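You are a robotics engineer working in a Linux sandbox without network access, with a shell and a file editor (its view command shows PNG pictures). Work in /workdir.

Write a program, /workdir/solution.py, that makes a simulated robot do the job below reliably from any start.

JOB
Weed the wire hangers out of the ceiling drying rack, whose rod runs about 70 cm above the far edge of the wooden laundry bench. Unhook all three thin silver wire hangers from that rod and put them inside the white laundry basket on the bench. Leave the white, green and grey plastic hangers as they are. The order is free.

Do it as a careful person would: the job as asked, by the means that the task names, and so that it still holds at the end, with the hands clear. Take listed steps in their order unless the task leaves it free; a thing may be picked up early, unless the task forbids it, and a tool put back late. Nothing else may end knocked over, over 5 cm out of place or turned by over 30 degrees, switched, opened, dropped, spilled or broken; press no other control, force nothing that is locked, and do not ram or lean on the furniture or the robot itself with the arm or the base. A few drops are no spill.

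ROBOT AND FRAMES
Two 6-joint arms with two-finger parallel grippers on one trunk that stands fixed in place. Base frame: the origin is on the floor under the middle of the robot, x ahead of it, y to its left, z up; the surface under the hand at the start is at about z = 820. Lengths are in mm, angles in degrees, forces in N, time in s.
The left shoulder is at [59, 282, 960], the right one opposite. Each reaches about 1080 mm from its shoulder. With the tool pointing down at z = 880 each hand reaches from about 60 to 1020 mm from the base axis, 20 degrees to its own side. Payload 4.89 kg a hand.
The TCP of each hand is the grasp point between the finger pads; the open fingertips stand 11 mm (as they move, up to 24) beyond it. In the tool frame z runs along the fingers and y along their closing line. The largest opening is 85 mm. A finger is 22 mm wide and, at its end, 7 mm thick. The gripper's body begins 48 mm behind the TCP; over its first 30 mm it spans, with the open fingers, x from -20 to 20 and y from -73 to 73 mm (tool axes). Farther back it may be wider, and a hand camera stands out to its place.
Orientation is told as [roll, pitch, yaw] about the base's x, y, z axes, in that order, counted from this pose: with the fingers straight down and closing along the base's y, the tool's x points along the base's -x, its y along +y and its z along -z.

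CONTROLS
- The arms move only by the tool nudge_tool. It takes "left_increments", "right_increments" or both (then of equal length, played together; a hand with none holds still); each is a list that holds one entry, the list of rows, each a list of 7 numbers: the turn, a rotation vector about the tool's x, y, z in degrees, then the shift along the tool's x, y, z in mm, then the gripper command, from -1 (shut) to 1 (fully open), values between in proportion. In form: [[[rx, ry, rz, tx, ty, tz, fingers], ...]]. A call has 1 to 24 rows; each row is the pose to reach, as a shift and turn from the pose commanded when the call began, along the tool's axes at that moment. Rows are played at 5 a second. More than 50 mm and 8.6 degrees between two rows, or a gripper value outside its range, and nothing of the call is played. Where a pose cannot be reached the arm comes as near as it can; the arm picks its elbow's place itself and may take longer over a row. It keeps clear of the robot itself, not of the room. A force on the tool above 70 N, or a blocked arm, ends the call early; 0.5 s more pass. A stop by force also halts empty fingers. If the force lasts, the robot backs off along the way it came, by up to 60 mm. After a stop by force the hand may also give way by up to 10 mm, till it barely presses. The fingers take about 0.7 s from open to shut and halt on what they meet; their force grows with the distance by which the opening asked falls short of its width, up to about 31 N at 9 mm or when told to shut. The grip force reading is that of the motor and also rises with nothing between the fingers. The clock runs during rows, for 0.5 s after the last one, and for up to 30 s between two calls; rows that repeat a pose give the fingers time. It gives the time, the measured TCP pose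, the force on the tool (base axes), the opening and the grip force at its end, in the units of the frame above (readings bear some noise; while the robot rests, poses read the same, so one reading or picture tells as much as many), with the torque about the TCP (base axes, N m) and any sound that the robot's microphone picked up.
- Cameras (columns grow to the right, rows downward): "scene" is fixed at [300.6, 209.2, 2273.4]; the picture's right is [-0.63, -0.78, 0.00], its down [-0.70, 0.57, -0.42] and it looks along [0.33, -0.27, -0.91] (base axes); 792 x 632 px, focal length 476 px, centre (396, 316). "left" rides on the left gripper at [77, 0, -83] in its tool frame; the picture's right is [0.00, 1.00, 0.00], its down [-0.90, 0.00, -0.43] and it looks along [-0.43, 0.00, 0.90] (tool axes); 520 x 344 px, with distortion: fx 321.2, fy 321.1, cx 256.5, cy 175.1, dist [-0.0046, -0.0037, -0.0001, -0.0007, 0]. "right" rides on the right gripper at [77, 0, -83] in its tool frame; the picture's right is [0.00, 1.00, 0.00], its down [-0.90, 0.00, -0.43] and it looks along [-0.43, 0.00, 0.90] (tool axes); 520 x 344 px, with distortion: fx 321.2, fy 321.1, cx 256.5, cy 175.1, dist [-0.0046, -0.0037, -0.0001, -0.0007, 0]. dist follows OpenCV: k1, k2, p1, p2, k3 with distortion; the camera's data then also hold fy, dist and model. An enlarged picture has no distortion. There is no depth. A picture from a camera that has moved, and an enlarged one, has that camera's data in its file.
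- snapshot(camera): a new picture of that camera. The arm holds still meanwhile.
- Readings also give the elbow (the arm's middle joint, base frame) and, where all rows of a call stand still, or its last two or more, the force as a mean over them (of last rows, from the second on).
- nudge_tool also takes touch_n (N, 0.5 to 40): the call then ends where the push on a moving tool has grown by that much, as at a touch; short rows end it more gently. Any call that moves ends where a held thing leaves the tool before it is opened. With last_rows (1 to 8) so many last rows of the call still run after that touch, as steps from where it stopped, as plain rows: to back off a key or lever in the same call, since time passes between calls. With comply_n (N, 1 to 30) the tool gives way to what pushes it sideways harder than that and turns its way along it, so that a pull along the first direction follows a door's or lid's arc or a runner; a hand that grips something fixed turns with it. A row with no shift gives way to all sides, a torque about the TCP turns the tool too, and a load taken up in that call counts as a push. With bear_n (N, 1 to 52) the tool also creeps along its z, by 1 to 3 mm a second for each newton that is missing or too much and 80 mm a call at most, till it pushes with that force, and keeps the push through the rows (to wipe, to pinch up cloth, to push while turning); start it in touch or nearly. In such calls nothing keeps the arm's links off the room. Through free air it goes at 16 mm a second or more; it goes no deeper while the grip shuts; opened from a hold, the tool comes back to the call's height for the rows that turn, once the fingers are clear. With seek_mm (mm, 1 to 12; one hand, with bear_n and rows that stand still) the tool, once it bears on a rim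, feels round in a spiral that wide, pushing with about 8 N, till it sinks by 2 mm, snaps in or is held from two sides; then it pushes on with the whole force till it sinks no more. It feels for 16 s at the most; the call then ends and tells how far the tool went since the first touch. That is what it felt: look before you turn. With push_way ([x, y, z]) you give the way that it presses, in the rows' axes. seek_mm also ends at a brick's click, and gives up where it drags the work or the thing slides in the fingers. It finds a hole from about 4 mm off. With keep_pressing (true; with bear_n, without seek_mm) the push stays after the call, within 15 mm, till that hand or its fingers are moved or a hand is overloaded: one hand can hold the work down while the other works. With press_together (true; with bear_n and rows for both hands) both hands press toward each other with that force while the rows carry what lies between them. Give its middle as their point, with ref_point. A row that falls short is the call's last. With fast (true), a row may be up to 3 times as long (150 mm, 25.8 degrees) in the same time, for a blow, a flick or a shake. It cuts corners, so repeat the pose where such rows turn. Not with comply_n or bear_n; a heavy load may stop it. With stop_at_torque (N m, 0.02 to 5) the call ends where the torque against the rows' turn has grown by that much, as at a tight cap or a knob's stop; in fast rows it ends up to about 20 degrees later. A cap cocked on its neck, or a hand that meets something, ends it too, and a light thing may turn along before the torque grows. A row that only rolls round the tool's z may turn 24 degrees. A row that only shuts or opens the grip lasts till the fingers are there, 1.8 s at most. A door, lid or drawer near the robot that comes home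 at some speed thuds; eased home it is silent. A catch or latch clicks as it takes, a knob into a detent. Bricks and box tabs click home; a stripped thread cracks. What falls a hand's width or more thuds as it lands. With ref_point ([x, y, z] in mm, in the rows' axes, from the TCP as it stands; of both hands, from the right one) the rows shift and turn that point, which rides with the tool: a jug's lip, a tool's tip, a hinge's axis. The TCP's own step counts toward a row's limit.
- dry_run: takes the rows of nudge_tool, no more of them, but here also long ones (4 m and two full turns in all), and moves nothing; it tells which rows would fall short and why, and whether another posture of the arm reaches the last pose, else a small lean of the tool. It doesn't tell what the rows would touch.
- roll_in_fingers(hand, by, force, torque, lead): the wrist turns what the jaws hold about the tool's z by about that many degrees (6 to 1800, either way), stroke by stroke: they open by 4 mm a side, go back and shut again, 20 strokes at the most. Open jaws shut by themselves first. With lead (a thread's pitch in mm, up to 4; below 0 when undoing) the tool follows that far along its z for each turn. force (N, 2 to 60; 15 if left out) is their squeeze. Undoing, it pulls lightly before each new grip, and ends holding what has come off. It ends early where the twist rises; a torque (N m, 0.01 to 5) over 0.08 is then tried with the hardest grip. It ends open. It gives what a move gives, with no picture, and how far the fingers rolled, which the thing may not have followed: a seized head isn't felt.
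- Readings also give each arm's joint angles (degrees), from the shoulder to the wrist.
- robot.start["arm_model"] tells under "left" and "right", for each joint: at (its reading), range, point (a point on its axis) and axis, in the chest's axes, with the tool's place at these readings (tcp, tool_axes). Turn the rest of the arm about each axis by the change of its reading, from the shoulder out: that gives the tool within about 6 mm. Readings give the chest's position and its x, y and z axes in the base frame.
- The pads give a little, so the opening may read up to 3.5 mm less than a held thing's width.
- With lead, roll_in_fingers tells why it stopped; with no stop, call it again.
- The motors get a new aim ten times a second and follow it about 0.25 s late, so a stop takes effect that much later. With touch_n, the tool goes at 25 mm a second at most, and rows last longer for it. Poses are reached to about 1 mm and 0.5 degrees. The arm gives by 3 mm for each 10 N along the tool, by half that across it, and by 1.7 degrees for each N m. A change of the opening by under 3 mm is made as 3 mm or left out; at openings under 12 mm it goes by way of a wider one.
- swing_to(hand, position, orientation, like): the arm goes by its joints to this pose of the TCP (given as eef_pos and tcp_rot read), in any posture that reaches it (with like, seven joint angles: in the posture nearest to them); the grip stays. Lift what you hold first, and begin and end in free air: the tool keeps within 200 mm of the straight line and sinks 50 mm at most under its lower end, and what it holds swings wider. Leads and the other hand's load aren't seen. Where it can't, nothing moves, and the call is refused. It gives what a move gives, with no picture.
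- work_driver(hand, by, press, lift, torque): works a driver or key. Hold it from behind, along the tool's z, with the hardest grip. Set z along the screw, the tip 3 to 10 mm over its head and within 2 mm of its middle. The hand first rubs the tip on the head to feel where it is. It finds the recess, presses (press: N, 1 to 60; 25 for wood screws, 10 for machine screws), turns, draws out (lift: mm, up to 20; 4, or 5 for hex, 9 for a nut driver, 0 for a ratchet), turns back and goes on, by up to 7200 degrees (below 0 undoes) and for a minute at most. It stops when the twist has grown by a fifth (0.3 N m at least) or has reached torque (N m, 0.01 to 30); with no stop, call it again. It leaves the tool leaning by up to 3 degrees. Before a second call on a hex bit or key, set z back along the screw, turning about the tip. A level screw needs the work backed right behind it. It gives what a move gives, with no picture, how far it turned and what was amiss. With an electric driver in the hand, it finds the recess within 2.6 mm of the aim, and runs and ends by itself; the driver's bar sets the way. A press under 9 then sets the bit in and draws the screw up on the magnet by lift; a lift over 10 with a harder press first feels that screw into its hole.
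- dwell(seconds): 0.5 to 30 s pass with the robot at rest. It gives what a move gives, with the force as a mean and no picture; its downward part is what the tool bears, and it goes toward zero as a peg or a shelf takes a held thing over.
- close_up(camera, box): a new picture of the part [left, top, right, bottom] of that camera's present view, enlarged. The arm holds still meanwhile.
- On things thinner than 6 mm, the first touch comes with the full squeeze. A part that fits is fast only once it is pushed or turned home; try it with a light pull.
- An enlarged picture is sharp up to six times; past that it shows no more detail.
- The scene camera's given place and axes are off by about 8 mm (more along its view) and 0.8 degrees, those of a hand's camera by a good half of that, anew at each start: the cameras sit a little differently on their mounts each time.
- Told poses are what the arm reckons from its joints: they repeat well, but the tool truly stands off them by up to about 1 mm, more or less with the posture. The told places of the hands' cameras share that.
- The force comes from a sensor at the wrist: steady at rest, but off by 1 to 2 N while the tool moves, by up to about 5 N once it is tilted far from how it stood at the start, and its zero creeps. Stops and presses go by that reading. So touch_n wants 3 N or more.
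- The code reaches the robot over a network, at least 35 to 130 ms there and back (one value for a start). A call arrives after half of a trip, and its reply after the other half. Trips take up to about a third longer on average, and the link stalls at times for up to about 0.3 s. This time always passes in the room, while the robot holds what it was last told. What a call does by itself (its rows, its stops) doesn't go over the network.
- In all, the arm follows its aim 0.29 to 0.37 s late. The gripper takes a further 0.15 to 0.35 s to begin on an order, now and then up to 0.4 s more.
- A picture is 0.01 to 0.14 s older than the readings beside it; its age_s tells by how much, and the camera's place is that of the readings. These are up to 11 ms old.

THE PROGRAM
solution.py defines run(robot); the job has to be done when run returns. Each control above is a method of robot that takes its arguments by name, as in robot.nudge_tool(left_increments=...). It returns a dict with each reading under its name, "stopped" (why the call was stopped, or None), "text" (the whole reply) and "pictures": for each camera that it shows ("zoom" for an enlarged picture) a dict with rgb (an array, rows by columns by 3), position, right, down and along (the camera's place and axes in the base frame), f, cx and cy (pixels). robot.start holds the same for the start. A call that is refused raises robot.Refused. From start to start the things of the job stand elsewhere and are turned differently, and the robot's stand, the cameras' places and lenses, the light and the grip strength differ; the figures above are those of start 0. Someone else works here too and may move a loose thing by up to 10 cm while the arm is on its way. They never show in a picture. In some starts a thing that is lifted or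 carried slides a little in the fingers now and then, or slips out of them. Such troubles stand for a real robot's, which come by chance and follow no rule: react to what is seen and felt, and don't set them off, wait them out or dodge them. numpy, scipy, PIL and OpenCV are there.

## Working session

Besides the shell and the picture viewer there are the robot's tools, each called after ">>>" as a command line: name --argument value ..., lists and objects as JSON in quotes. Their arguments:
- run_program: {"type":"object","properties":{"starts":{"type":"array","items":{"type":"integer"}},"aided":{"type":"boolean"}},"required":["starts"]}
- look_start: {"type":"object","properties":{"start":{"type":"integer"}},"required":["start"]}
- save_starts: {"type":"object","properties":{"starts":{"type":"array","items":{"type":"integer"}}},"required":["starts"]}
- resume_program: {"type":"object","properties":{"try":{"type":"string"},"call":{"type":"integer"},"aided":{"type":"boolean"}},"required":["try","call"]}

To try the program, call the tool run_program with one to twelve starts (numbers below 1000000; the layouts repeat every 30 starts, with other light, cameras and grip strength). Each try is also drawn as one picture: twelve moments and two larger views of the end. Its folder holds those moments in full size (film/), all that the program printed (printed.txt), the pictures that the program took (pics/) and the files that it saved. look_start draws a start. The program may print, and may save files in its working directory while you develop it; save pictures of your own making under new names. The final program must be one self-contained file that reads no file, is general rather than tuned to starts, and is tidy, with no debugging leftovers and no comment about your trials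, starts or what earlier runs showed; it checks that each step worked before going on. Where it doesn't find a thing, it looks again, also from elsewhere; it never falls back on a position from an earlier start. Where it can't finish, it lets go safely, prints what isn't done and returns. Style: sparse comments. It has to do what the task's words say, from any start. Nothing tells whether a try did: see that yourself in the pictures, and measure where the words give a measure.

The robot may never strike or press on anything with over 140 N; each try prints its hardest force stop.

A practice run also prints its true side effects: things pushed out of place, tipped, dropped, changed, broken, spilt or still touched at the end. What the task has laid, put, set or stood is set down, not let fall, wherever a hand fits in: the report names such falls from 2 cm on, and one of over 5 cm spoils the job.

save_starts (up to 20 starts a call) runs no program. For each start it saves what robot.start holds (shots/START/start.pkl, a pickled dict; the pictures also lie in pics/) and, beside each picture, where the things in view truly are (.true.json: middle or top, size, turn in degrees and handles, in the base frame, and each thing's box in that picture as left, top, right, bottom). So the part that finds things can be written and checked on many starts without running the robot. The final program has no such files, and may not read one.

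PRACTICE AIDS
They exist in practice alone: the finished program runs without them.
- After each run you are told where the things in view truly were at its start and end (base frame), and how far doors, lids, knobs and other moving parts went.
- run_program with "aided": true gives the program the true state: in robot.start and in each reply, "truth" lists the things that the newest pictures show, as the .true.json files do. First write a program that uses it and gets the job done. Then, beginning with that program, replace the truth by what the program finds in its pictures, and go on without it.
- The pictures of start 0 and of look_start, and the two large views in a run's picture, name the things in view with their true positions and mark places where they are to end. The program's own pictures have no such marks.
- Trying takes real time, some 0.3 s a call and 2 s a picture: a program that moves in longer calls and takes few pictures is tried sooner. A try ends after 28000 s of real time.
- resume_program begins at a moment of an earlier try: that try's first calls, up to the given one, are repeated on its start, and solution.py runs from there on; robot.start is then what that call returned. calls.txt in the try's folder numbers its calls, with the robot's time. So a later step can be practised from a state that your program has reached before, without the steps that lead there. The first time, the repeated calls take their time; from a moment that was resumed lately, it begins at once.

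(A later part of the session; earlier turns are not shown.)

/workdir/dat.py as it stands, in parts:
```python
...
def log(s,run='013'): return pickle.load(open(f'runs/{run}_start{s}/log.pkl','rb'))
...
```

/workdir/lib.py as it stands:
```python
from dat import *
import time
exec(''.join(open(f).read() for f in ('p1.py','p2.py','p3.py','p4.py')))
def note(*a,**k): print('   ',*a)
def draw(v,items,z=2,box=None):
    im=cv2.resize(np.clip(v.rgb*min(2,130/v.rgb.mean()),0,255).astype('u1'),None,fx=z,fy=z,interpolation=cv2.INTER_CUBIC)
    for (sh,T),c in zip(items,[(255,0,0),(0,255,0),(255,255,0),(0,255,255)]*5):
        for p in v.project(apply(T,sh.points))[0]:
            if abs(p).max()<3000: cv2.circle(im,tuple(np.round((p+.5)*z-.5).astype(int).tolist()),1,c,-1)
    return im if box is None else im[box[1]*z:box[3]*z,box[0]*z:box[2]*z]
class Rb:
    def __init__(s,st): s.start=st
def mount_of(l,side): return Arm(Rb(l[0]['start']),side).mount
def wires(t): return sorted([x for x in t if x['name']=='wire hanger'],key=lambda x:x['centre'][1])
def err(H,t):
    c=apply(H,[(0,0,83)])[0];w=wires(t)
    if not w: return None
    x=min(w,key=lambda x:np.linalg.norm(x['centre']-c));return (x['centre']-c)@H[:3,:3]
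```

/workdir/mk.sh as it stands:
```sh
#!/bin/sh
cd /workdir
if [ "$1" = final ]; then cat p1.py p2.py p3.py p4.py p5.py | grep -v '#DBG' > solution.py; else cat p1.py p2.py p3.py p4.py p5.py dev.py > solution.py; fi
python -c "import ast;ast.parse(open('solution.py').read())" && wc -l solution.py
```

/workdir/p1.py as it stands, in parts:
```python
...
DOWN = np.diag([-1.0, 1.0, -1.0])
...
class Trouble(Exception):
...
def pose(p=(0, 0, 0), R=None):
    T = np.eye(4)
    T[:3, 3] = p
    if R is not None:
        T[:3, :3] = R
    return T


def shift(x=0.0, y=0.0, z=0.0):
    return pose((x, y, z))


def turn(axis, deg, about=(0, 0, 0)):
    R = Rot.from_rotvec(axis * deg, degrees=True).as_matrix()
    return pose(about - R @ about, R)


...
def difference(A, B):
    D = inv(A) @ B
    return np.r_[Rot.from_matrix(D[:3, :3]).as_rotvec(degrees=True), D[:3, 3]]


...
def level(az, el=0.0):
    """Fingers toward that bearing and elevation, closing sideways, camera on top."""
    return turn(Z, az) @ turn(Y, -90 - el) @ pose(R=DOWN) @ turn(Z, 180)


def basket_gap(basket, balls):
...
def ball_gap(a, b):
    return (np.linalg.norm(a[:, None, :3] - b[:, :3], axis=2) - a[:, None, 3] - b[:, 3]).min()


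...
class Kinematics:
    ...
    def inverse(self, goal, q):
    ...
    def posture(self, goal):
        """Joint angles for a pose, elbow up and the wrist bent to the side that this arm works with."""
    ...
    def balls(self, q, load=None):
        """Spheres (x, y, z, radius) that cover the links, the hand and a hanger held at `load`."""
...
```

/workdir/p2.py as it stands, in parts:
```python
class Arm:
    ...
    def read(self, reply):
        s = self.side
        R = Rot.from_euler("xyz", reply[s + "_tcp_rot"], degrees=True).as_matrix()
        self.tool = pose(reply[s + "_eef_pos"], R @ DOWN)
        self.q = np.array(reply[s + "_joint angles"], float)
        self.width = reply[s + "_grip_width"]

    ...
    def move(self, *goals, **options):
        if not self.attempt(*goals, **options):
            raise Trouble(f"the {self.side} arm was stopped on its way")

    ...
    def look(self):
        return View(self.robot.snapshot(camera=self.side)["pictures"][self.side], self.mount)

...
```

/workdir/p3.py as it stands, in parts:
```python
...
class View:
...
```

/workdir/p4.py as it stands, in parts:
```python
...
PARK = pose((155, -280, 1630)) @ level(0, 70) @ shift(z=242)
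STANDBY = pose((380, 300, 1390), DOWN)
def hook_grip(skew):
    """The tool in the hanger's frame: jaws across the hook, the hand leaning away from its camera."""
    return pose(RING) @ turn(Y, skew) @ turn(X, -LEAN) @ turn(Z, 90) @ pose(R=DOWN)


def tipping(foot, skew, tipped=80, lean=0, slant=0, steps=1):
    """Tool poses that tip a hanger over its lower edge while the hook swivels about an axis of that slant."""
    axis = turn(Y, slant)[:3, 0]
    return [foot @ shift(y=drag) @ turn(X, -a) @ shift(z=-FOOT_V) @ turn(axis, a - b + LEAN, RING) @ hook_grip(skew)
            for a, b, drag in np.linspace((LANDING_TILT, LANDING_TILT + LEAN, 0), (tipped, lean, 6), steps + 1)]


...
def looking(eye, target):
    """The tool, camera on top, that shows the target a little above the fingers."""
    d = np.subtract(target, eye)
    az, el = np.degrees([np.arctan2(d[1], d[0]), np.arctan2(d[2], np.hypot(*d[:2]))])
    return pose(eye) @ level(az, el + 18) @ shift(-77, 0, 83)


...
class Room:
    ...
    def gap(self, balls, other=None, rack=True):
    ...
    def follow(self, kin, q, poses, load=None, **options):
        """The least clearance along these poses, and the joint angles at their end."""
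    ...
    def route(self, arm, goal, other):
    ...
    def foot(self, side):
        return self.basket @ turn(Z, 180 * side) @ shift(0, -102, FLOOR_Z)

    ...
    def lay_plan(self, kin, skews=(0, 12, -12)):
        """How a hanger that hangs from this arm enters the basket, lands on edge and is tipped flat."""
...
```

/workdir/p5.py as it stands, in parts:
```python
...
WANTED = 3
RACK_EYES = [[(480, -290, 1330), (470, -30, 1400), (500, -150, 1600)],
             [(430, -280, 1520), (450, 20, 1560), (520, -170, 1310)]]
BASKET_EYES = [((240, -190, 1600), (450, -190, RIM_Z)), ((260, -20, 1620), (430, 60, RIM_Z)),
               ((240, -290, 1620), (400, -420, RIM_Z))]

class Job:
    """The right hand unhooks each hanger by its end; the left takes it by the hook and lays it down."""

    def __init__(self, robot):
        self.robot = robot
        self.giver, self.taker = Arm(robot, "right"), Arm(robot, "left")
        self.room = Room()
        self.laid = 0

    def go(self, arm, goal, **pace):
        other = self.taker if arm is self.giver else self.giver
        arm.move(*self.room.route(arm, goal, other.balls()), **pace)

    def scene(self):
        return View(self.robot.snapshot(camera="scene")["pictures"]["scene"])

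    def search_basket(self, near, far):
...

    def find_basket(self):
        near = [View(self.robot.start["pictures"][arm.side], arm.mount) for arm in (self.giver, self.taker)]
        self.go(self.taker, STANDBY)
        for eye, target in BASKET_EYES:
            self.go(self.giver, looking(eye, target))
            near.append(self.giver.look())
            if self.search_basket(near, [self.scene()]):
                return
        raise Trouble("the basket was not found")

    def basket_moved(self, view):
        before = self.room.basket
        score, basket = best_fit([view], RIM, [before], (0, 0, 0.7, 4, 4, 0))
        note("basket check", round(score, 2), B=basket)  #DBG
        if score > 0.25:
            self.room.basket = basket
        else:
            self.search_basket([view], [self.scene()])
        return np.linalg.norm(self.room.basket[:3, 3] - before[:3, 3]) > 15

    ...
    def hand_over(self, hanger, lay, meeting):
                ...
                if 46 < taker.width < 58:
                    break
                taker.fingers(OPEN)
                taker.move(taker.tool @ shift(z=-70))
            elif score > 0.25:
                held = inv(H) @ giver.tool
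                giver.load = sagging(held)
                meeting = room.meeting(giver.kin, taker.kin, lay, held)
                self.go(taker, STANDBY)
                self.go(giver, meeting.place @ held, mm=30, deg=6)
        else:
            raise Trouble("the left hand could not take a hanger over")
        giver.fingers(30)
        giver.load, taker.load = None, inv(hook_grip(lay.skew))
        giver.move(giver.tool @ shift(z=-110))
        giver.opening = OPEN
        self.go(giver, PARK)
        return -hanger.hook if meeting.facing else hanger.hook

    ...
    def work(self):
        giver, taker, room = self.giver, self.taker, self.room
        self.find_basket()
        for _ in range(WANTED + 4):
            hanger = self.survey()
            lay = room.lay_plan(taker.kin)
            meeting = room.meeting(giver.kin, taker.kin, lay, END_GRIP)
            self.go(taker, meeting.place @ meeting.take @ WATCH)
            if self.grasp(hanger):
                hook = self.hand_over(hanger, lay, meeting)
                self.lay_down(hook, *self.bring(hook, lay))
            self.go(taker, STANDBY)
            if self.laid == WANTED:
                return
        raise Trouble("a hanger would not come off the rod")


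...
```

```bash
cd /workdir && python - <<'E'
s=open('p5.py').read()
a=s.index('BASKET_EYES');b=s.index('class Job')
s=s[:a]+'''BENCH_LOOKS = [(240, 230, 1420, 0), (450, 190, 1340, -30), (300, 290, 1400, 50)]


'''+s[b:]
s=s.replace('(450, 20, 1560)','(430, -50, 1530)')
a=s.index('    def find_basket');b=s.index('    def basket_moved')
s=s[:a]+'''    def find_basket(self):
        arms = self.giver, self.taker
        pictures = self.robot.start["pictures"]
        near = [View(pictures[arm.side], arm.mount) for arm in arms]
        for x, y, z, yaw in BENCH_LOOKS:
            for arm, side in zip(arms, (-1, 1)):
                arm.move(shift(x, side * y, z) @ turn(Z, side * yaw) @ pose(R=DOWN))
                near.append(arm.look())
            if self.search_basket(near, [self.scene()]):
                return
        raise Trouble("the basket was not found")

'''+s[b:]
s=s.replace('''        for _ in range(WANTED + 4):
            hanger''','''        self.go(taker, STANDBY)
        for _ in range(WANTED + 4):
            hanger''')
open('p5.py','w').write(s)
from lib import *
exec(open('p5.py').read())
d=pickle.load(open('shots/7/start.pkl','rb'));J=Job(Rb(d));R=J.giver;L=J.taker
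for x,y,z,yaw in BENCH_LOOKS: print(L.kin.posture(shift(x,y,z)@turn(Z,yaw)@pose(R=DOWN)))
R.tool=pose((240,-230,1420),DOWN);R.q=R.kin.inverse(R.tool,R.q)
for e,t in [(e,(900,-210,1410)) for e in RACK_EYES[0][::-1]+RACK_EYES[1][::-1]]:
    way=J.room.route(R,looking(e,t),J.taker.kin.balls(J.taker.kin.posture(STANDBY)));q=R.q;lo=9999;hi=0
    for T in way: q=R.kin.inverse(T,q);b=R.kin.balls(q)[40:];lo=min(lo,(b[:,2]-b[:,3]).min());hi=max(hi,(b[:,0]+b[:,3]).max())
    print(e,q,len(way),lo,hi,ball_gap(R.kin.balls(q),J.taker.kin.balls(J.taker.kin.posture(STANDBY))));R.q=q;R.tool=T
print(J.taker.kin.posture(STANDBY),R.kin.limits)
E
./mk.sh
```

```text
[ 15.7 -17.9   0.   58.4  40.6  90.   15.8]
[ 13.3  -0.9   0.   60.7  59.8  90.  -16.7]
[ -1.  -18.8   0.   63.2  44.4  90.   49. ]
(500, -150, 1600) [  27.6   15.5    0.    30.4  -53.  -125.8    5.2] 31 1359.4824291157574 596.580446740403 324.1536572333352
(470, -30, 1400) [  41.4    7.8    0.    86.3   42.7 -148.1  -34.1] 5 1226.3238419590475 592.5553249453155 225.7839416190928
(480, -290, 1330) [ -4.3 -16.4   0.  120.3  43.3 -76.8   7.3] 6 1134.6922133713476 609.7619724890694 380.59641648462673
(520, -170, 1310) [  17.9    1.1    0.   110.4   56.5 -109.9  -13.4] 3 1106.5623451384317 652.7828362525021 390.6671937562778
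(430, -50, 1530) [  45.4   11.2    0.    54.3  -14.5 -153.8   -9. ] 6 1153.3394316192744 633.335815104692 202.81850237957417
(430, -280, 1520) [ -4.4 -20.8   0.   84.8 -20.9 -77.2   1.1] 5 1335.3033888498182 540.3151880218172 380.63658192582864
[ -2.5 -11.3   0.   60.6  49.3  90.   -2.5] [[-167.  -92.    0.    5.  -63. -167. -172.]
 [ 167.  109.    0.  161.  270.  167.  172.]]
953 solution.py
```

>>> run_program --starts '[2,4,6,9]' --aided true

```text
start 2: the program ran to its end; ended at 305 s after 134 calls; force stops 0; side effects: none; picture: runs/016_start2/film.png
truly, at the start (base frame, mm): wire hanger middle [940.0, -297.0, 1409.0], turned 4.0 degrees; laundry basket middle [357.0, -157.0, 955.0], turned 90.0 degrees; wire hanger middle [940.0, -211.0, 1409.0], turned 163.0 degrees; wire hanger middle [940.0, -141.0, 1409.0], turned -17.0 degrees; plastic hanger middle [940.0, 289.0, 1410.0], turned -176.0 degrees
truly, at the end (base frame, mm): wire hanger middle [388.0, -161.0, 826.0], turned -85.0 degrees; laundry basket middle [364.0, -145.0, 955.0], turned 92.0 degrees; wire hanger middle [386.0, -132.0, 830.0], turned 87.0 degrees; wire hanger middle [372.0, -158.0, 834.0], turned -84.0 degrees
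truly, parts that move: right rack extension slides from -190 (shut) to 120 (open) mm: 0 at the start, 0 to 0 on the way, 0 at the end; peg jaw turns from 0 (shut) to 16 (open) degrees: -0 at the start, -0 to -0 on the way, -0 at the end; peg jaw turns from 0 (shut) to 16 (open) degrees: -0 at the start, -0 to -0 on the way, -0 at the end; peg jaw turns from 0 (shut) to 16 (open) degrees: -0 at the start, -0 to -0 on the way, -0 at the end; peg jaw turns from 0 (shut) to 16 (open) degrees: -0 at the start, -0 to -0 on the way, -0 at the end; peg jaw turns from 0 (shut) to 16 (open) degrees: -0 at the start, -0 to -0 on the way, -0 at the end; peg jaw turns from 0 (shut) to 16 (open) degrees: -0 at the start, -0 to -0 on the way, -0 at the end; drying rack slides from 0 (shut) to 850 (open) mm: -0 at the start, -0 to -0 on the way, -0 at the end
3 of 3 wire hangers are in the basket.

start 4: the program ran to its end; ended at 304 s after 134 calls; force stops 0; side effects: none; picture: runs/016_start4/film.png
truly, at the start (base frame, mm): wire hanger middle [940.0, -197.0, 1409.0], turned 4.0 degrees; laundry basket middle [358.0, -160.0, 955.0], turned -90.0 degrees; wire hanger middle [940.0, -110.0, 1409.0], turned 163.0 degrees; wire hanger middle [940.0, -41.0, 1409.0], turned -17.0 degrees; peg jaw middle [615.0, -322.0, 825.0], turned to -0.0 degrees (shut 0.0, open 16.0); clothes peg middle [609.0, -328.0, 825.0], turned -15.0 degrees; clothes peg middle [692.0, -281.0, 825.0], turned -70.0 degrees; peg jaw middle [700.0, -283.0, 825.0], turned to -0.0 degrees (shut 0.0, open 16.0)
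truly, at the end (base frame, mm): wire hanger middle [385.0, -158.0, 826.0], turned -95.0 degrees; laundry basket middle [361.0, -152.0, 955.0], turned -89.0 degrees; wire hanger middle [377.0, -140.0, 830.0], turned 83.0 degrees; wire hanger middle [372.0, -148.0, 834.0], turned -92.0 degrees
truly, parts that move: peg jaw turns from 0 (shut) to 16 (open) degrees: -0 at the start, -0 to -0 on the way, -0 at the end; peg jaw turns from 0 (shut) to 16 (open) degrees: -0 at the start, -0 to -0 on the way, -0 at the end; right rack extension slides from -190 (shut) to 120 (open) mm: 0 at the start, 0 to 0 on the way, 0 at the end; peg jaw turns from 0 (shut) to 16 (open) degrees: -0 at the start, -0 to -0 on the way, -0 at the end; peg jaw turns from 0 (shut) to 16 (open) degrees: -0 at the start, -0 to -0 on the way, -0 at the end; peg jaw turns from 0 (shut) to 16 (open) degrees: -0 at the start, -0 to -0 on the way, -0 at the end; peg jaw turns from 0 (shut) to 16 (open) degrees: -0 at the start, -0 to -0 on the way, -0 at the end; peg jaw turns from 0 (shut) to 16 (open) degrees: -0 at the start, -0 to -0 on the way, -0 at the end
3 of 3 wire hangers are in the basket.

start 6: the program ran to its end; ended at 297 s after 132 calls; force stops 0; side effects: none; picture: runs/016_start6/film.png
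truly, at the start (base frame, mm): wire hanger middle [940.0, -297.0, 1409.0], turned 4.0 degrees; laundry basket middle [380.0, -164.0, 955.0], turned -90.0 degrees; wire hanger middle [940.0, -211.0, 1409.0], turned 163.0 degrees; wire hanger middle [940.0, -141.0, 1409.0], turned -17.0 degrees; plastic hanger middle [940.0, 289.0, 1410.0], turned -176.0 degrees
truly, at the end (base frame, mm): wire hanger middle [410.0, -168.0, 826.0], turned -89.0 degrees; laundry basket middle [388.0, -149.0, 955.0], turned -87.0 degrees; wire hanger middle [405.0, -152.0, 830.0], turned 91.0 degrees; wire hanger middle [397.0, -162.0, 834.0], turned -86.0 degrees
truly, parts that move: right rack extension slides from -190 (shut) to 120 (open) mm: 0 at the start, 0 to 0 on the way, 0 at the end; sock clip turns from 0 (shut) to 30 (open) degrees: -0 at the start, -0 to -0 on the way, -0 at the end; sock clip turns from 0 (shut) to 30 (open) degrees: -0 at the start, -0 to -0 on the way, -0 at the end; sock clip turns from 0 (shut) to 30 (open) degrees: -0 at the start, -0 to -0 on the way, -0 at the end; peg jaw turns from 0 (shut) to 16 (open) degrees: -0 at the start, -0 to -0 on the way, -0 at the end; peg jaw turns from 0 (shut) to 16 (open) degrees: -0 at the start, -0 to -0 on the way, -0 at the end; peg jaw turns from 0 (shut) to 16 (open) degrees: -0 at the start, -0 to -0 on the way, -0 at the end; peg jaw turns from 0 (shut) to 16 (open) degrees: -0 at the start, -0 to -0 on the way, -0 at the end
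3 of 3 wire hangers are in the basket.

start 9: the program ran to its end; ended at 81 s after 35 calls; force stops 0; side effects: wire hanger is still touched; picture: runs/016_start9/film.png
truly, at the start (base frame, mm): wire hanger middle [940.0, -197.0, 1409.0], turned 4.0 degrees; laundry basket middle [380.0, -89.0, 955.0], turned -90.0 degrees; wire hanger middle [940.0, -110.0, 1409.0], turned 163.0 degrees; wire hanger middle [940.0, -41.0, 1409.0], turned -17.0 degrees
truly, at the end (base frame, mm): wire hanger middle [395.0, 229.0, 1300.0], turned 30.0 degrees; laundry basket middle [380.0, -89.0, 955.0], turned -90.0 degrees; wire hanger middle [940.0, -110.0, 1409.0], turned 163.0 degrees; wire hanger middle [940.0, -41.0, 1409.0], turned -17.0 degrees
truly, parts that move: right rack extension slides from -190 (shut) to 120 (open) mm: 0 at the start, 0 to 0 on the way, 0 at the end
Not done: the right arm was stopped on its way.
0 of 3 wire hangers are in the basket.
```

```bash
cd /workdir && cat runs/016_start6/log.txt; echo; cat runs/016_start9/log.txt
```

```text
  5    0.0 basket search [56. 32. 32. 28. 32. 27.] err [1.1 0.5] -0.3
 14    0.0 rod [1145. 1498.] [(-116, 0.15), (-236, 0.19), (-241, 0.23), (-53, 0.15), (-149, 0.24), (-228, 0.13), (5, 0.15), (-127, 0.19)]
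 14    0.0 rod [ 935. 1498.] [(-141, 0.55), (-298, 0.56), (-211, 0.57), (-74, 0.21), (-109, 0.19), (-234, 0.23), (-91, 0.19), (-17, 0.28)]
 14    0.0 neck [0.2, 0.77] err [-1.9 -0.6  1.8] -0.0 0 [1299.0, 1519.0]
 14    0.0 neck [0.54, 0.25] err [-0.4  0.5  1.2] 0.3 0 [1299.0, 1519.0]
 14    0.0 neck [0.79, 0.19] err [-0.7 -0.5  3.1] -0.1 0 [1299.0, 1519.0]
 14    0.0 lay [1. 0.] [ 47.5  29.1   0.  -12.   82.  -10.    0.   41. ]
 14    0.0 meeting [ 380.  150. 1215.   30.   12.    0.] 0 37 [  4.7  -7.7   0.   63.5  56.5  68.5 126.8]
 15   42.9 swivel 38.148131479668876 0
 17    0.0 pre 0.55 err [-0.4  1.4  1.3] 0.2 0 [1299.0, 1519.0]
 21    0.0 grip 3.9 0.61 err [-0.5  0.4  1.3] 0.2 1 [1299.0, 1519.0]
 23   59.0 retreat [16, 22, 22, 22, -25]
 24   62.7 route gap right 2.70656215254866 -18.729251988696433
 27    0.0 meet 0.5 134 [-0.7  1.1  0.1 -1.5 -2.5 -5.7] err [1.1 1.2 4.8] -0.1 12 [1143.0, 1447.0]
 31    0.0 near err [2.  0.3 1.2] 0.1 12 [1144.0, 1447.0]
 37    0.0 hold 53.3 0.58 [ 0.3 -0.1  0.2 -0.9 -0.  -1.9] err [ 2.2 -0.5  1.8] 0.1 13 [1142.0, 1448.0]
 39    0.0 hold 53.3 0.57 [ 0.1 -0.4  0.2 -0.1  0.8 -0.6] err [ 2.8 -0.6  2.7] -0.7 14 [1109.0, 1422.0]
 39    0.0 basket check 0.42 err [-0.2  1. ] 0.0
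 41   96.7 short left stopped in row 22 (left hand): the force on the tool changed by as much as was asked; the commanded pose now lies on the row's line, as far along as the tool got 9 0 [-0.4, 1.2, -0.3]
 41   96.7 down 0 15 [ 82.  -10.    5.3] rise -1
 42    0.0 hold 53.3 0.53 [-0.5 -0.8 -0.6 -0.2 -0.4  0.3] err [0.4 0.1 2.1] 0.1 8 [823.0, 1041.0]
 44  106.1 !! ['the left forearm leant on something, up to 11 N']
 45    0.0 flat 26 err [2.  0.8 3.8] 2.0 83 [823.0, 855.0]
 48    0.0 free err [ 2.  -0.   3.8] 2.0 90 [824.0, 828.0]
 55    0.0 rod [ 941. 1501.] [(-141, 0.56), (-211, 0.58), (-137, 0.19), (-78, 0.19), (-168, 0.18), (-116, 0.21), (-92, 0.19), (-211, 0.17)]
 55    0.0 neck [0.13, 0.77] err [-0.7 -0.1  2.4] -0.1 0 [1299.0, 1519.0]
 55    0.0 neck [0.74, 0.26] err [-1.2 -0.2  2.9] -0.0 0 [1299.0, 1519.0]
 55    0.0 lay [ 1. -0.] [ 47.5  29.    0.  -12.   82.  -10.    0.   40.5]
 55    0.0 meeting [ 380.  150. 1215.   30.   12.    0.] 0 37 [  4.7  -7.7   0.   63.5  56.5  68.5 126.8]
 56  135.0 swivel 91.84480852402015 0
 58    0.0 pre 0.62 err [-0.7 -0.8  2.3] 0.0 0 [1299.0, 1519.0]
 62    0.0 grip 3.9 0.7 err [-0.1  0.5  2.4] 0.0 0 [1299.0, 1519.0]
 64  153.2 retreat [22, 22, -99, -99, 22]
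 65  156.1 route gap right 6.791311056159884 -22.25276040619883
 68    0.0 meet 0.43 125 [  1.   12.5  -0.1  -9.    1.4 -48.1] err [-2.3  0.1  6.3] 0.0 24 [1066.0, 1439.0]
 72    0.0 near err [ 0.5 -0.8  2.9] 0.1 24 [1065.0, 1438.0]
 78    0.0 hold 53.3 0.53 [ 0.1 -1.3  0.7 -0.4 -0.2  2.2] err [-0.1 -0.4 -0.1] -0.3 24 [1065.0, 1437.0]
 81    0.0 hold 52.8 0.56 [ 0.7 -0.4  0.3  0.2 -1.4 -0.6] err [1.6 0.  0.4] -0.4 15 [1107.0, 1428.0]
 81    0.0 basket check 0.42 err [0.1 1.9] -0.0
 83  190.5 short left stopped in row 21 (left hand): the force on the tool changed by as much as was asked; the commanded pose now lies on the row's line, as far along as the tool got 11 0 [-0.9, 0.1, -2.0]
 83  190.5 down 2 34 [ 82.  -20.   -3.8] rise 1
 84    0.0 hold 52.8 0.46 [-0.6 -3.  -0.7 -0.6  0.4  0.5] err [-2.9  0.9 -0.6] 0.2 8 [822.0, 1048.0]
 87    0.0 flat 27 err [-3.6 -7.3  3.3] -3.0 87 [822.0, 871.0]
 90    0.0 free err [-2.6 -4.   1.2] -3.0 90 [828.0, 832.0]
 97    0.0 rod [ 940.8 1500.4] [(-141, 0.57), (-110, 0.18), (-78, 0.17), (-141, 0.13), (-33, 0.2), (-111, 0.15), (-105, 0.22), (-174, 0.13)]
 97    0.0 neck [0.75, 0.23] err [-1.  -0.4  2.3] 0.1 0 [1299.0, 1519.0]
 97    0.0 lay [1. 0.] [ 47.5  29.8   0.  -12.   82.  -10.    0.   40.9]
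 97    0.0 meeting [ 380.  150. 1215.   30.   12.    0.] 0 37 [  4.7  -7.7   0.   63.5  56.5  68.5 126.8]
 98  227.4 swivel 52.71733321034529 0
100    0.0 pre 0.62 err [-1.  -0.7  3. ] 0.3 0 [1299.0, 1519.0]
104    0.0 grip 3.9 0.59 err [-0.  -0.4  3. ] 0.3 1 [1298.0, 1520.0]
106  244.2 retreat [22, 22, -99, -99, 22]
107  247.8 route gap right 10.215887175260946 -22.313455728842882
110    0.0 meet 0.44 130 [ -0.9  11.2   0.8 -14.   -2.2 -34.6] err [2.4 0.3 1.7] -0.8 22 [1081.0, 1441.0]
114    0.0 near err [ 1.8 -0.3 -1.7] -0.4 22 [1080.0, 1441.0]
120    0.0 hold 53.6 0.49 [ 0.6 -3.6 -0.6 -0.1 -2.1 -1.2] err [-1.   1.  -2.4] 0.2 22 [1077.0, 1440.0]
122    0.0 hold 53.3 0.53 [ 0.6  7.6  0.2 -0.1 -2.3  0.8] err [ 3.1  2.2 -5.7] 0.1 9 [1115.0, 1400.0]
122    0.0 basket check 0.41 err [0.2 1.5] -0.0
124  279.2 short left stopped in row 19 (left hand): the force on the tool changed by as much as was asked; the commanded pose now lies on the row's line, as far along as the tool got 15 0 [-0.7, 0.5, -0.9]
124  279.2 down -4 15 [ 82.  -10.    1.1] rise 4
125    0.0 hold 52.8 0.43 [-1.1  2.   0.1  0.   0.9  0.2] err [ 3.5  2.3 -5.3] 0.5 9 [823.0, 1041.0]
127  289.1 !! ['the left forearm leant on something, up to 14 N']
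127  289.1 short left stopped in row 13 (left hand): the force on the tool changed by as much as was asked; the commanded pose now lies on the row's line, as far along as the tool got 2 0 [-0.1, 0.0, 1.7]
128    0.0 flat 31 err [-4.1 11.2 12.9] -0.0 90 [828.0, 832.0]
131    0.0 free err [ 5.7 -8.   5. ] 3.0 90 [832.0, 836.0]

  5    0.0 basket search [50. 27. 32. 31. 22. 27.] err [-0.6 -0.2] -0.3
 14    0.0 rod [1145. 1496.] [(-14, 0.23), (242, 0.1), (223, 0.09), (102, 0.14), (289, 0.06), (33, 0.18), (-104, 0.16), (-81, 0.14)]
 14    0.0 rod [ 938. 1498.] [(-42, 0.55), (-112, 0.55), (-199, 0.58), (-77, 0.19), (-59, 0.17), (-104, 0.17), (-81, 0.28), (10, 0.17)]
 14    0.0 neck [0.65, 0.22] err [-0.5  1.7  3.1] 0.3 0 [1299.0, 1519.0]
 14    0.0 neck [-0.0, 0.79] err [-1.   2.1  3.1] -0.1 0 [1299.0, 1519.0]
 14    0.0 neck [0.82, 0.06] err [-2.5  0.5  4.3] 0.0 0 [1299.0, 1519.0]
 14    0.0 lay [1. 0.] [ 47.5  34.    0.  -12.   82.  -10.    0.   34.4]
 14    0.0 meeting [ 380.  220. 1215.   30.   12.    0.] 0 37 [ -6.6 -10.2   0.   64.   50.2  68.8 114.6]
 15   44.3 swivel 53.852698567738074 0
 17    0.0 pre 0.62 err [-0.5  1.3  2.6] 0.1 0 [1299.0, 1519.0]
 21    0.0 grip 4.1 0.61 err [0.4 0.3 2.6] 0.1 0 [1299.0, 1519.0]
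 23   60.9 retreat [22, 22, 22, 22, 22]
 24   64.5 route gap right 1.9783052895861637 -20.01694092367393
 27    0.0 meet 0.54 66 [ 0.5 -0.9 -0.2  2.3 -1.7 -5.1] err [-0.5  2.3  9. ] 0.2 12 [1150.0, 1450.0]
 31    0.0 near err [0.7 0.4 0.4] 0.2 12 [1150.0, 1450.0]
 35   81.2 short right None 69 0 [-0.7, -1.9, 0.6]
```

```bash
cd /workdir && cat >> lib.py <<'E'
def load(run,s):
    l=pickle.load(open(f'runs/{run}_start{s}/log.pkl','rb'))
    for e in l:
        if e['tag']=='pic': e['pic']['rgb']=cv2.imdecode(e['pic'].pop('png'),1)
    return l
def pic(l,n): return [e for e in l if e['tag']=='pic' and e['n']==n][0]
def tbasket(l):
    b=[x for x in l[0]['start']['truth'] if 'laundry' in x['name']][0];return shift(*b['centre'][:2])@turn(Z,b['yaw'])
NAMES=sum([[n]*k for n,k in zip('sh up el fo w1 w2 w3 body cam tip'.split(),(4,30,4,18,7,6,8,3,2,2))],[])
E
python - <<'E'
from lib import *
l=load('016',6);B=tbasket(l);K=Kinematics(l[0]['start'],'left');W=Room();W.basket=B
e=pic(l,45);print(e['r'].keys())
side=0 if W.foot(0)[0,1]>0 else 1
arc=tipping(W.foot(side)@shift(y=5),0,82,-10,5.3,12);q=K.posture(arc[0])
for T in arc:
    q=K.inverse(T,q);b=K.balls(q);g=[basket_gap(B,b[i:i+1]) for i in range(len(b))];i=np.argmin(g);print(q,round(g[i]),NAMES[i],i,b[i])
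E
ls runs/016_start9 runs/016_start9/film; tail -3 runs/016_start9/calls.txt
```

```text
dict_keys([])
[47.3 26.7  0.  74.3 82.7 71.2 44.3] 64 cam 81 [ 282.4 -164.  1135.3   30. ]
[46.8 27.4  0.  73.4 84.5 73.6 43.6] 75 cam 81 [ 297.4 -163.2 1129.9   30. ]
[46.2 28.1  0.  73.1 86.9 75.9 42.8] 85 cam 81 [ 311.8 -162.2 1121.8   30. ]
[45.7 28.8  0.  73.3 89.8 78.  42. ] 95 cam 81 [ 325.5 -160.9 1111.4   30. ]
[45.3 29.4  0.  73.9 93.3 80.  41.1] 96 w2 68 [ 424.4 -163.9 1125.4   43. ]
[44.9 30.   0.  75.  97.3 81.9 40.3] 83 w2 68 [ 434.6 -163.  1114.9   43. ]
[ 44.6  30.7   0.   76.5 101.8  83.7  39.5] 71 w2 68 [ 443.5 -162.1 1101.8   43. ]
[ 44.3  31.3   0.   78.3 106.8  85.3  38.8] 63 w2 68 [ 450.7 -160.7 1087.1   43. ]
[ 44.1  32.1   0.   80.3 112.1  86.9  38.2] 53 w3 76 [ 453.8 -161.  1013.6   42. ]
[ 44.1  32.9   0.   82.6 117.8  88.5  37.7] 45 w3 76 [ 460.2 -159.9  995.5   42. ]
[ 44.1  33.9   0.   85.  123.9  89.9  37.2] 36 w1 56 [ 487.    27.2 1123.8   43. ]
[ 44.2  35.    0.   87.5 130.2  91.4  36.9] 29 w1 56 [ 482.1   30.2 1097.9   43. ]
[ 44.4  36.3   0.   90.  136.7  92.9  36.8] 13 fo 51 [ 407.1   69.5 1125.3   42. ]
runs/016_start9:
calls.txt
film
film.png
log.pkl
log.txt
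pics
printed.txt
solution.py

runs/016_start9/film:
00_0s.png
01_5s.png
02_16s.png
03_21s.png
04_27s.png
05_44s.png
06_58s.png
07_65s.png
08_70s.png
09_76s.png
10_81s.png
11_81s.png
33 78.4 s nudge_tool
34 80.1 s nudge_tool
35 81.2 s nudge_tool
```

View /workdir/runs/016_start9/film.png

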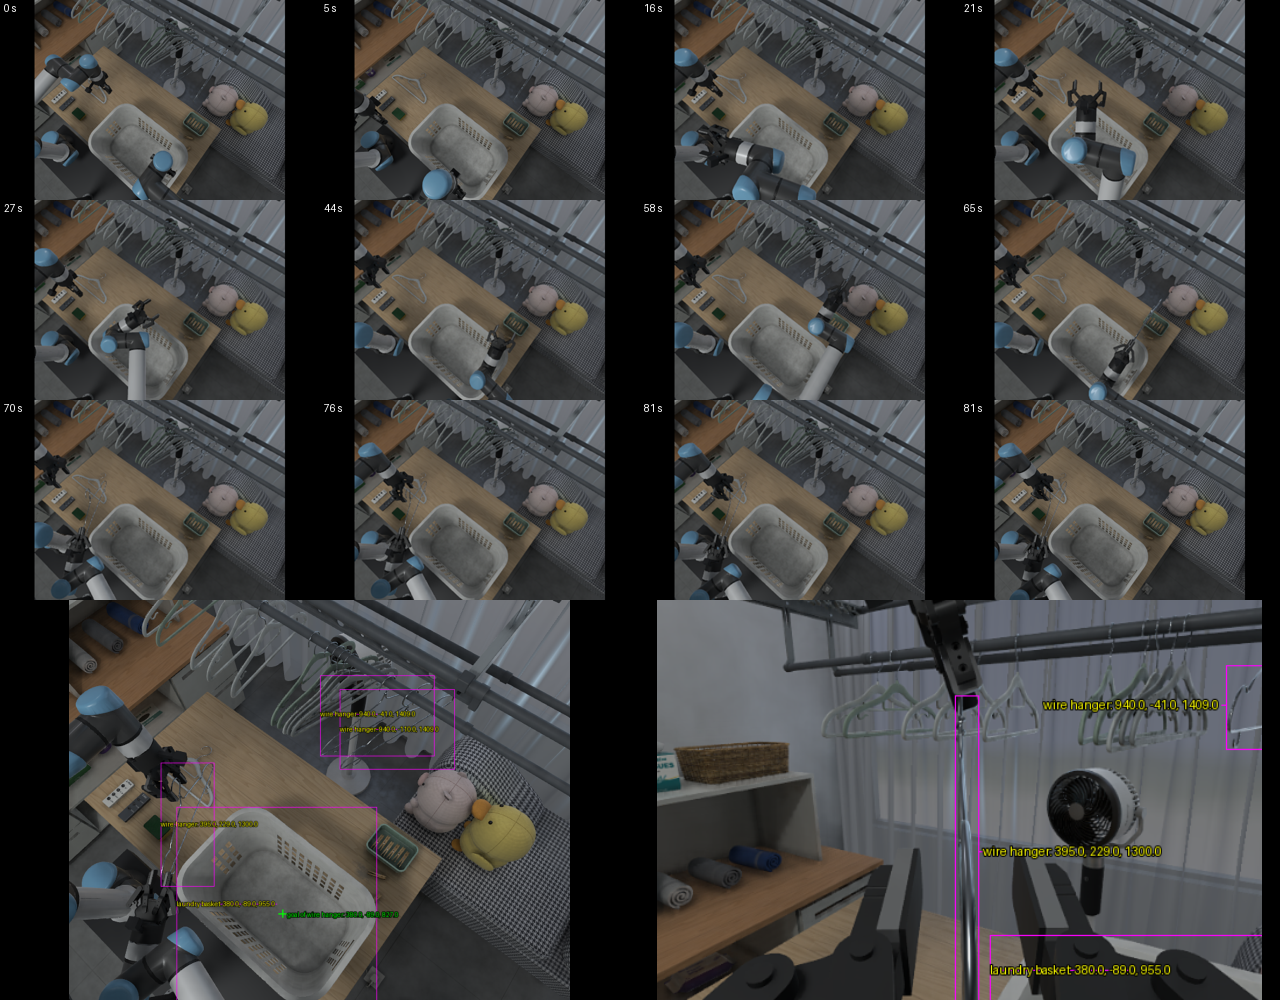

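```bash
cd /workdir && cat > e8.py <<'E'

def note(*a,**k): pass
def camera_mount(*a): return np.eye(4)
def run(robot):
    np.set_printoptions(precision=0,suppress=True)
    R=Arm(robot,'right')
    def dry(goals):
        r=robot.dry_run(right_increments=[[difference(R.tool,T).tolist()+[1] for T in goals]])
        return r
    print(R.q)
    r=dry([R.tool@shift(z=-z) for z in range(10,120,20)]);print(r.keys(),r['text'][:900])
    for az in (30,60):
      for z in (1200,1300,1450):
        for y in (-80,0):
            P=[pose((x,y,z))@level(az,10)@shift(z=242) for x in range(140,-120,-20)]
            t=dry([pose((140,-100,z))@level(az,10)@shift(z=242)]+P)['text']
            print(az,z,y,t[:230].replace('\n',' '))
E
cat p1.py p2.py p3.py p4.py e8.py > solution.py
```

```text
(no output)
```

>>> resume_program --try "016_start9" --call 34

```text
start 9: the program crashed; ended at 80 s after 0 calls; force stops 0; side effects: wire hanger is still touched; picture: runs/017_start9/film.png
truly, at the start (base frame, mm): wire hanger middle [940.0, -197.0, 1409.0], turned 4.0 degrees; laundry basket middle [380.0, -89.0, 955.0], turned -90.0 degrees; wire hanger middle [940.0, -110.0, 1409.0], turned 163.0 degrees; wire hanger middle [940.0, -41.0, 1409.0], turned -17.0 degrees
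truly, at the end (base frame, mm): wire hanger middle [396.0, 229.0, 1300.0], turned 30.0 degrees; laundry basket middle [380.0, -89.0, 955.0], turned -90.0 degrees; wire hanger middle [940.0, -110.0, 1409.0], turned 163.0 degrees; wire hanger middle [940.0, -41.0, 1409.0], turned -17.0 degrees
truly, parts that move: right rack extension slides from -190 (shut) to 120 (open) mm: 0 at the start, 0 to 0 on the way, 0 at the end
Traceback (most recent call last):
  File "solution.py", line 676, in run
    R=Arm(robot,'right')
  File "solution.py", line 211, in __init__
    self.mount = camera_mount(robot.start["pictures"][side], self.tool)
                              ~~~~~~~~~~~~~~~~~~~~~~~^^^^^^
KeyError: 'right'
```

```bash
cd /workdir && sed -i "s/^    R=Arm(robot,'right')/    robot.start['pictures']={'right':0};R=Arm(robot,'right')/" e8.py && cat p1.py p2.py p3.py p4.py e8.py > solution.py
```

```text
(no output)
```

>>> resume_program --try "016_start9" --call 34

```text
start 9: the program ran to its end; ended at 82 s after 13 calls; force stops 0; side effects: wire hanger is still touched; picture: runs/018_start9/film.png
truly, at the start (base frame, mm): wire hanger middle [940.0, -197.0, 1409.0], turned 4.0 degrees; laundry basket middle [380.0, -89.0, 955.0], turned -90.0 degrees; wire hanger middle [940.0, -110.0, 1409.0], turned 163.0 degrees; wire hanger middle [940.0, -41.0, 1409.0], turned -17.0 degrees
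truly, at the end (base frame, mm): wire hanger middle [396.0, 229.0, 1300.0], turned 30.0 degrees; laundry basket middle [380.0, -89.0, 955.0], turned -90.0 degrees; wire hanger middle [940.0, -110.0, 1409.0], turned 163.0 degrees; wire hanger middle [940.0, -41.0, 1409.0], turned -17.0 degrees
0] degrees about 
30 1200 0 right hand would fall short: row 9, 10, 11, 12, 13, 14 (row 9: the arm would meet the robot's body; short by 7.0 mm and 0.0 degrees; no clear posture reaches the last pose from here; it does with the tool turned by [-5.0, -3.0, 30
30 1300 -80 right hand would fall short: row 14 (row 14: the arm would meet the robot's body; short by 10.0 mm and 0.0 degrees; no clear posture reaches the last pose from here; it does with the tool turned by [-2.0, -1.0, 15.0] degrees about
30 1300 0 right hand would fall short: row 9, 10, 11, 12, 13, 14 (row 9: the arm would meet the robot's body; short by 8.0 mm and 0.0 degrees; no clear posture reaches the last pose from here; it does with the tool turned by [-5.0, -3.0, 30
30 1450 -80 right hand would fall short: row 7, 8, 9, 10, 11, 12, 13, 14 (row 7: the arm would meet the robot's body; short by 10.0 mm and 0.0 degrees; no clear posture reaches the last pose from here; it does with the tool turned by [-5.0, -
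30 1450 0 right hand would fall short: row 6, 7, 8, 9, 10, 11, 12, 13, 14 (row 6: the arm would meet the robot's body; short by 4.0 mm and 0.0 degrees; no clear posture reaches the last pose from here; it does with the tool turned by [-5.0,
60 1200 -80 right hand would fall short: row 12, 13, 14 (row 12: the arm would meet the robot's body; short by 6.0 mm and 0.0 degrees; no clear posture reaches the last pose from here; it does with the tool turned by [-1.0, -2.0, 15.0] degree
60 1200 0 right hand would fall short: row 10, 11, 12, 13, 14 (row 10: the arm would meet the robot's body; short by 11.0 mm and 0.0 degrees; no clear posture reaches the last pose from here)
60 1300 -80 right hand would fall short: row 12, 13, 14 (row 12: the arm would meet the robot's body; short by 6.0 mm and 0.0 degrees; no clear posture reaches the last pose from here; it does with the tool turned by [-1.0, -2.0, 15.0] degree
60 1300 0 right hand would fall short: row 8, 9, 10, 11, 12, 13, 14 (row 8: the arm would meet the other arm; short by 11.0 mm and 0.0 degrees; no clear posture reaches the last pose from here)
60 1450 -80 right hand would fall short: row 7, 8, 9, 10, 11, 12, 13, 14 (row 7: the arm would meet the robot's body; short by 9.0 mm and 0.0 degrees; no clear posture reaches the last pose from here)
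60 1450 0 right hand would fall short: row 7, 8, 9, 10, 11, 12, 13, 14 (row 7: the arm would meet the robot's body; short by 22.0 mm and 0.0 degrees; no clear posture reaches the last pose from here)
```

```bash
cd /workdir && grep -h -E "down|leant|flat|free" runs/016_start{2,4}/log.txt; cat > e8.py <<'E'

def note(*a,**k): pass
def camera_mount(*a): return np.eye(4)
import pickle
def run(robot):
    np.set_printoptions(precision=0,suppress=True)
    L=Arm(robot,'left');R=Arm(robot,'right');out=[]
    R.move(pose((240,-330,1420),DOWN));W=Room()
    R.move(*W.route(R,PARK,L.balls()))
    def bk():
        t=robot.snapshot(camera='left')['truth']
        b=[x for x in t if 'laundry' in x['name']][0];W.basket=shift(*b['centre'][:2])@turn(Z,b['yaw'])
    b=[x for x in robot.start['truth'] if 'laundry' in x['name']][0];W.basket=shift(*b['centre'][:2])@turn(Z,b['yaw'])
    lay=W.lay_plan(L.kin);L.opening=50
    L.move(*W.route(L,lay.entry@hook_grip(lay.skew),R.balls()))
    for lean,skew,dx in ((-10,lay.skew,0),(5,lay.skew,0),(0,lay.skew+(-14 if W.foot(lay.side)[0,1]>0 else 14),0)):
        T=shift(z=-5)@tipping(W.foot(lay.side),skew,80,lean,0)[-1]
        q=L.kin.posture(T)
        for h in range(0,200,4):
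            if W.follow(L.kin,q,[shift(z=h)@T])[0]>40: break
        L.move(shift(z=h+30)@T)
        for z in range(h,-1,-4):
            r=robot.nudge_tool(left_increments=[[difference(L.tool,shift(z=z)@T).tolist()+[.2]]]);L.read(r)
            hit=[l for l in r['text'].split('\n') if 'leant' in l]
            if hit: break
        print(lean,skew,z,round(W.gap(L.balls())),hit);out.append((L.q,W.basket,hit))
        L.move(shift(z=h+60)@T);bk()
    pickle.dump(out,open('hit.pkl','wb'))
E
cat p1.py p2.py p3.py p4.py e8.py > solution.py
```

```text
 41   98.9 down -5 16 [ 82 -10   0] rise 5
 44  108.6 !! ['the left forearm leant on something, up to 15 N']
 45    0.0 flat 29 err [ 10.3 -19.6   9.1] 4.6 100 [794.0, 925.0]
 46  110.2 !! ['the left forearm leant on something, up to 6 N']
 48    0.0 free err [ 6.4 -0.   4.2] 4.6 90 [824.0, 828.0]
 82  189.8 down 4 34 [ 82.  -20.   -2.2] rise 0
 86    0.0 flat 30 err [-11.9 -16.    5.9] -8.3 94 [812.0, 901.0]
 89    0.0 free err [-9.9 -4.   1.5] -8.3 90 [828.0, 832.0]
123  280.3 down -2 16 [ 82.  -10.    3.9] rise 2
126  286.9 down -6 15 [ 82 -10   0] rise -1
129  296.9 !! ['the left forearm leant on something, up to 17 N']
130    0.0 flat 33 err [ 9.2 16.2 19.4] 4.7 90 [824.0, 828.0]
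131  298.5 !! ['the left forearm leant on something, up to 8 N']
133    0.0 free err [ 6.1 -8.   4.4] 5.7 90 [832.0, 836.0]
 41   98.2 down 3 18 [ 82.  -10.    7.1] rise -2
 44  107.7 !! ['the left forearm leant on something, up to 15 N']
 45    0.0 flat 26 err [-4.4  1.3 -0.1] -3.0 83 [823.0, 853.0]
 48    0.0 free err [-4.4  0.   0. ] -3.0 90 [824.0, 828.0]
 82  188.7 down -1 34 [ 82.  -20.   -5.4] rise 7
 85  195.3 down 4 34 [ 82.  -20.   -1.9] rise -2
 89    0.0 flat 27 err [-11.4  -9.4   2.9] -7.7 91 [821.0, 878.0]
 92    0.0 free err [-8.4 -4.   0.4] -7.7 90 [828.0, 832.0]
126  285.6 down 3 19 [ 82.  -10.    7.2] rise 1
129  295.4 !! ['the left forearm leant on something, up to 11 N']
130    0.0 flat 30 err [-5.3 -3.5  1.5] -2.8 84 [829.0, 857.0]
133    0.0 free err [-5.3 -8.   0.9] -2.8 90 [832.0, 836.0]
```

>>> run_program --starts '[6,1,5]' --aided true

```text
start 6: the program ran to its end; ended at 92 s after 95 calls; force stops 0; side effects: none; picture: runs/019_start6/film.png
truly, at the start (base frame, mm): wire hanger middle [940.0, -297.0, 1409.0], turned 4.0 degrees; laundry basket middle [380.0, -164.0, 955.0], turned -90.0 degrees; wire hanger middle [940.0, -211.0, 1409.0], turned 163.0 degrees; wire hanger middle [940.0, -141.0, 1409.0], turned -17.0 degrees; plastic hanger middle [940.0, 289.0, 1410.0], turned -176.0 degrees
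truly, at the end (base frame, mm): wire hanger middle [940.0, -297.0, 1409.0], turned 4.0 degrees; laundry basket middle [383.0, -162.0, 955.0], turned -91.0 degrees; wire hanger middle [940.0, -211.0, 1409.0], turned 163.0 degrees; wire hanger middle [940.0, -141.0, 1409.0], turned -17.0 degrees; peg jaw middle [615.0, -407.0, 825.0], turned to -0.0 degrees (shut 0.0, open 16.0); clothes peg middle [609.0, -412.0, 825.0], turned -15.0 degrees; clothes peg middle [692.0, -365.0, 825.0], turned -70.0 degrees; peg jaw middle [700.0, -367.0, 825.0], turned to -0.0 degrees (shut 0.0, open 16.0); peg jaw middle [808.0, -286.0, 829.0], turned to -0.0 degrees (shut 0.0, open 16.0); clothes peg middle [803.0, -294.0, 829.0], turned -2.0 degrees; peg jaw middle [808.0, -333.0, 829.0], turned to -0.0 degrees (shut 0.0, open 16.0); peg jaw middle [819.0, -310.0, 829.0], turned to -0.0 degrees (shut 0.0, open 16.0); clothes peg middle [815.0, -317.0, 829.0], turned 1.0 degrees; clothes peg middle [803.0, -341.0, 829.0], turned 0.0 degrees
truly, parts that move: peg jaw turns from 0 (shut) to 16 (open) degrees: -0 at the start, -0 to -0 on the way, -0 at the end; peg jaw turns from 0 (shut) to 16 (open) degrees: -0 at the start, -0 to -0 on the way, -0 at the end; peg jaw turns from 0 (shut) to 16 (open) degrees: -0 at the start, -0 to -0 on the way, -0 at the end; peg jaw turns from 0 (shut) to 16 (open) degrees: -0 at the start, -0 to -0 on the way, -0 at the end; peg jaw turns from 0 (shut) to 16 (open) degrees: -0 at the start, -0 to -0 on the way, -0 at the end; peg jaw turns from 0 (shut) to 16 (open) degrees: -0 at the start, -0 to -0 on the way, -0 at the end; peg jaw turns from 0 (shut) to 16 (open) degrees: -0 at the start, -0 to -0 on the way, -0 at the end
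-10 0 0 31 []
5 0 32 14 ['the left forearm leant on something, up to 8 N']
0 -14 48 6 ['the left forearm leant on something, up to 12 N']

start 1: the program ran to its end; ended at 82 s after 74 calls; force stops 0; side effects: none; picture: runs/019_start1/film.png
truly, at the start (base frame, mm): wire hanger middle [940.0, -397.0, 1409.0], turned 4.0 degrees; laundry basket middle [357.0, -420.0, 955.0], turned 89.0 degrees; wire hanger middle [940.0, -310.0, 1409.0], turned 163.0 degrees; wire hanger middle [940.0, -241.0, 1409.0], turned -17.0 degrees; plastic hanger middle [592.0, 415.0, 823.0], turned -90.0 degrees; plastic hanger middle [940.0, 289.0, 1410.0], turned 3.0 degrees; sponge middle [300.0, 300.0, 836.0]
truly, at the end (base frame, mm): wire hanger middle [940.0, -397.0, 1409.0], turned 4.0 degrees; laundry basket middle [356.0, -420.0, 955.0], turned 89.0 degrees; wire hanger middle [940.0, -310.0, 1409.0], turned 163.0 degrees; wire hanger middle [940.0, -241.0, 1409.0], turned -17.0 degrees
truly, parts that move: peg jaw turns from 0 (shut) to 16 (open) degrees: -0 at the start, -0 to -0 on the way, -0 at the end
-10 12 52 19 ['the left forearm leant on something, up to 35 N']
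5 12 64 1 ['the left forearm leant on something, up to 19 N']
0 26 104 15 ['the left forearm leant on something, up to 33 N']

start 5: the program ran to its end; ended at 100 s after 91 calls; force stops 0; side effects: none; picture: runs/019_start5/film.png
truly, at the start (base frame, mm): wire hanger middle [940.0, -297.0, 1409.0], turned 4.0 degrees; laundry basket middle [356.0, -250.0, 955.0], turned -90.0 degrees; wire hanger middle [940.0, -211.0, 1409.0], turned 163.0 degrees; wire hanger middle [940.0, -141.0, 1409.0], turned -17.0 degrees; plastic hanger middle [940.0, 289.0, 1410.0], turned -176.0 degrees
truly, at the end (base frame, mm): wire hanger middle [940.0, -297.0, 1409.0], turned 4.0 degrees; laundry basket middle [356.0, -250.0, 955.0], turned -90.0 degrees; wire hanger middle [940.0, -211.0, 1409.0], turned 163.0 degrees; wire hanger middle [940.0, -141.0, 1409.0], turned -17.0 degrees
truly, parts that move: peg jaw turns from 0 (shut) to 16 (open) degrees: -0 at the start, -0 to -0 on the way, -0 at the end
-10 0 0 32 []
5 0 36 -8 ['the left forearm leant on something, up to 25 N']
0 14 64 9 ['the left forearm leant on something, up to 15 N']
```

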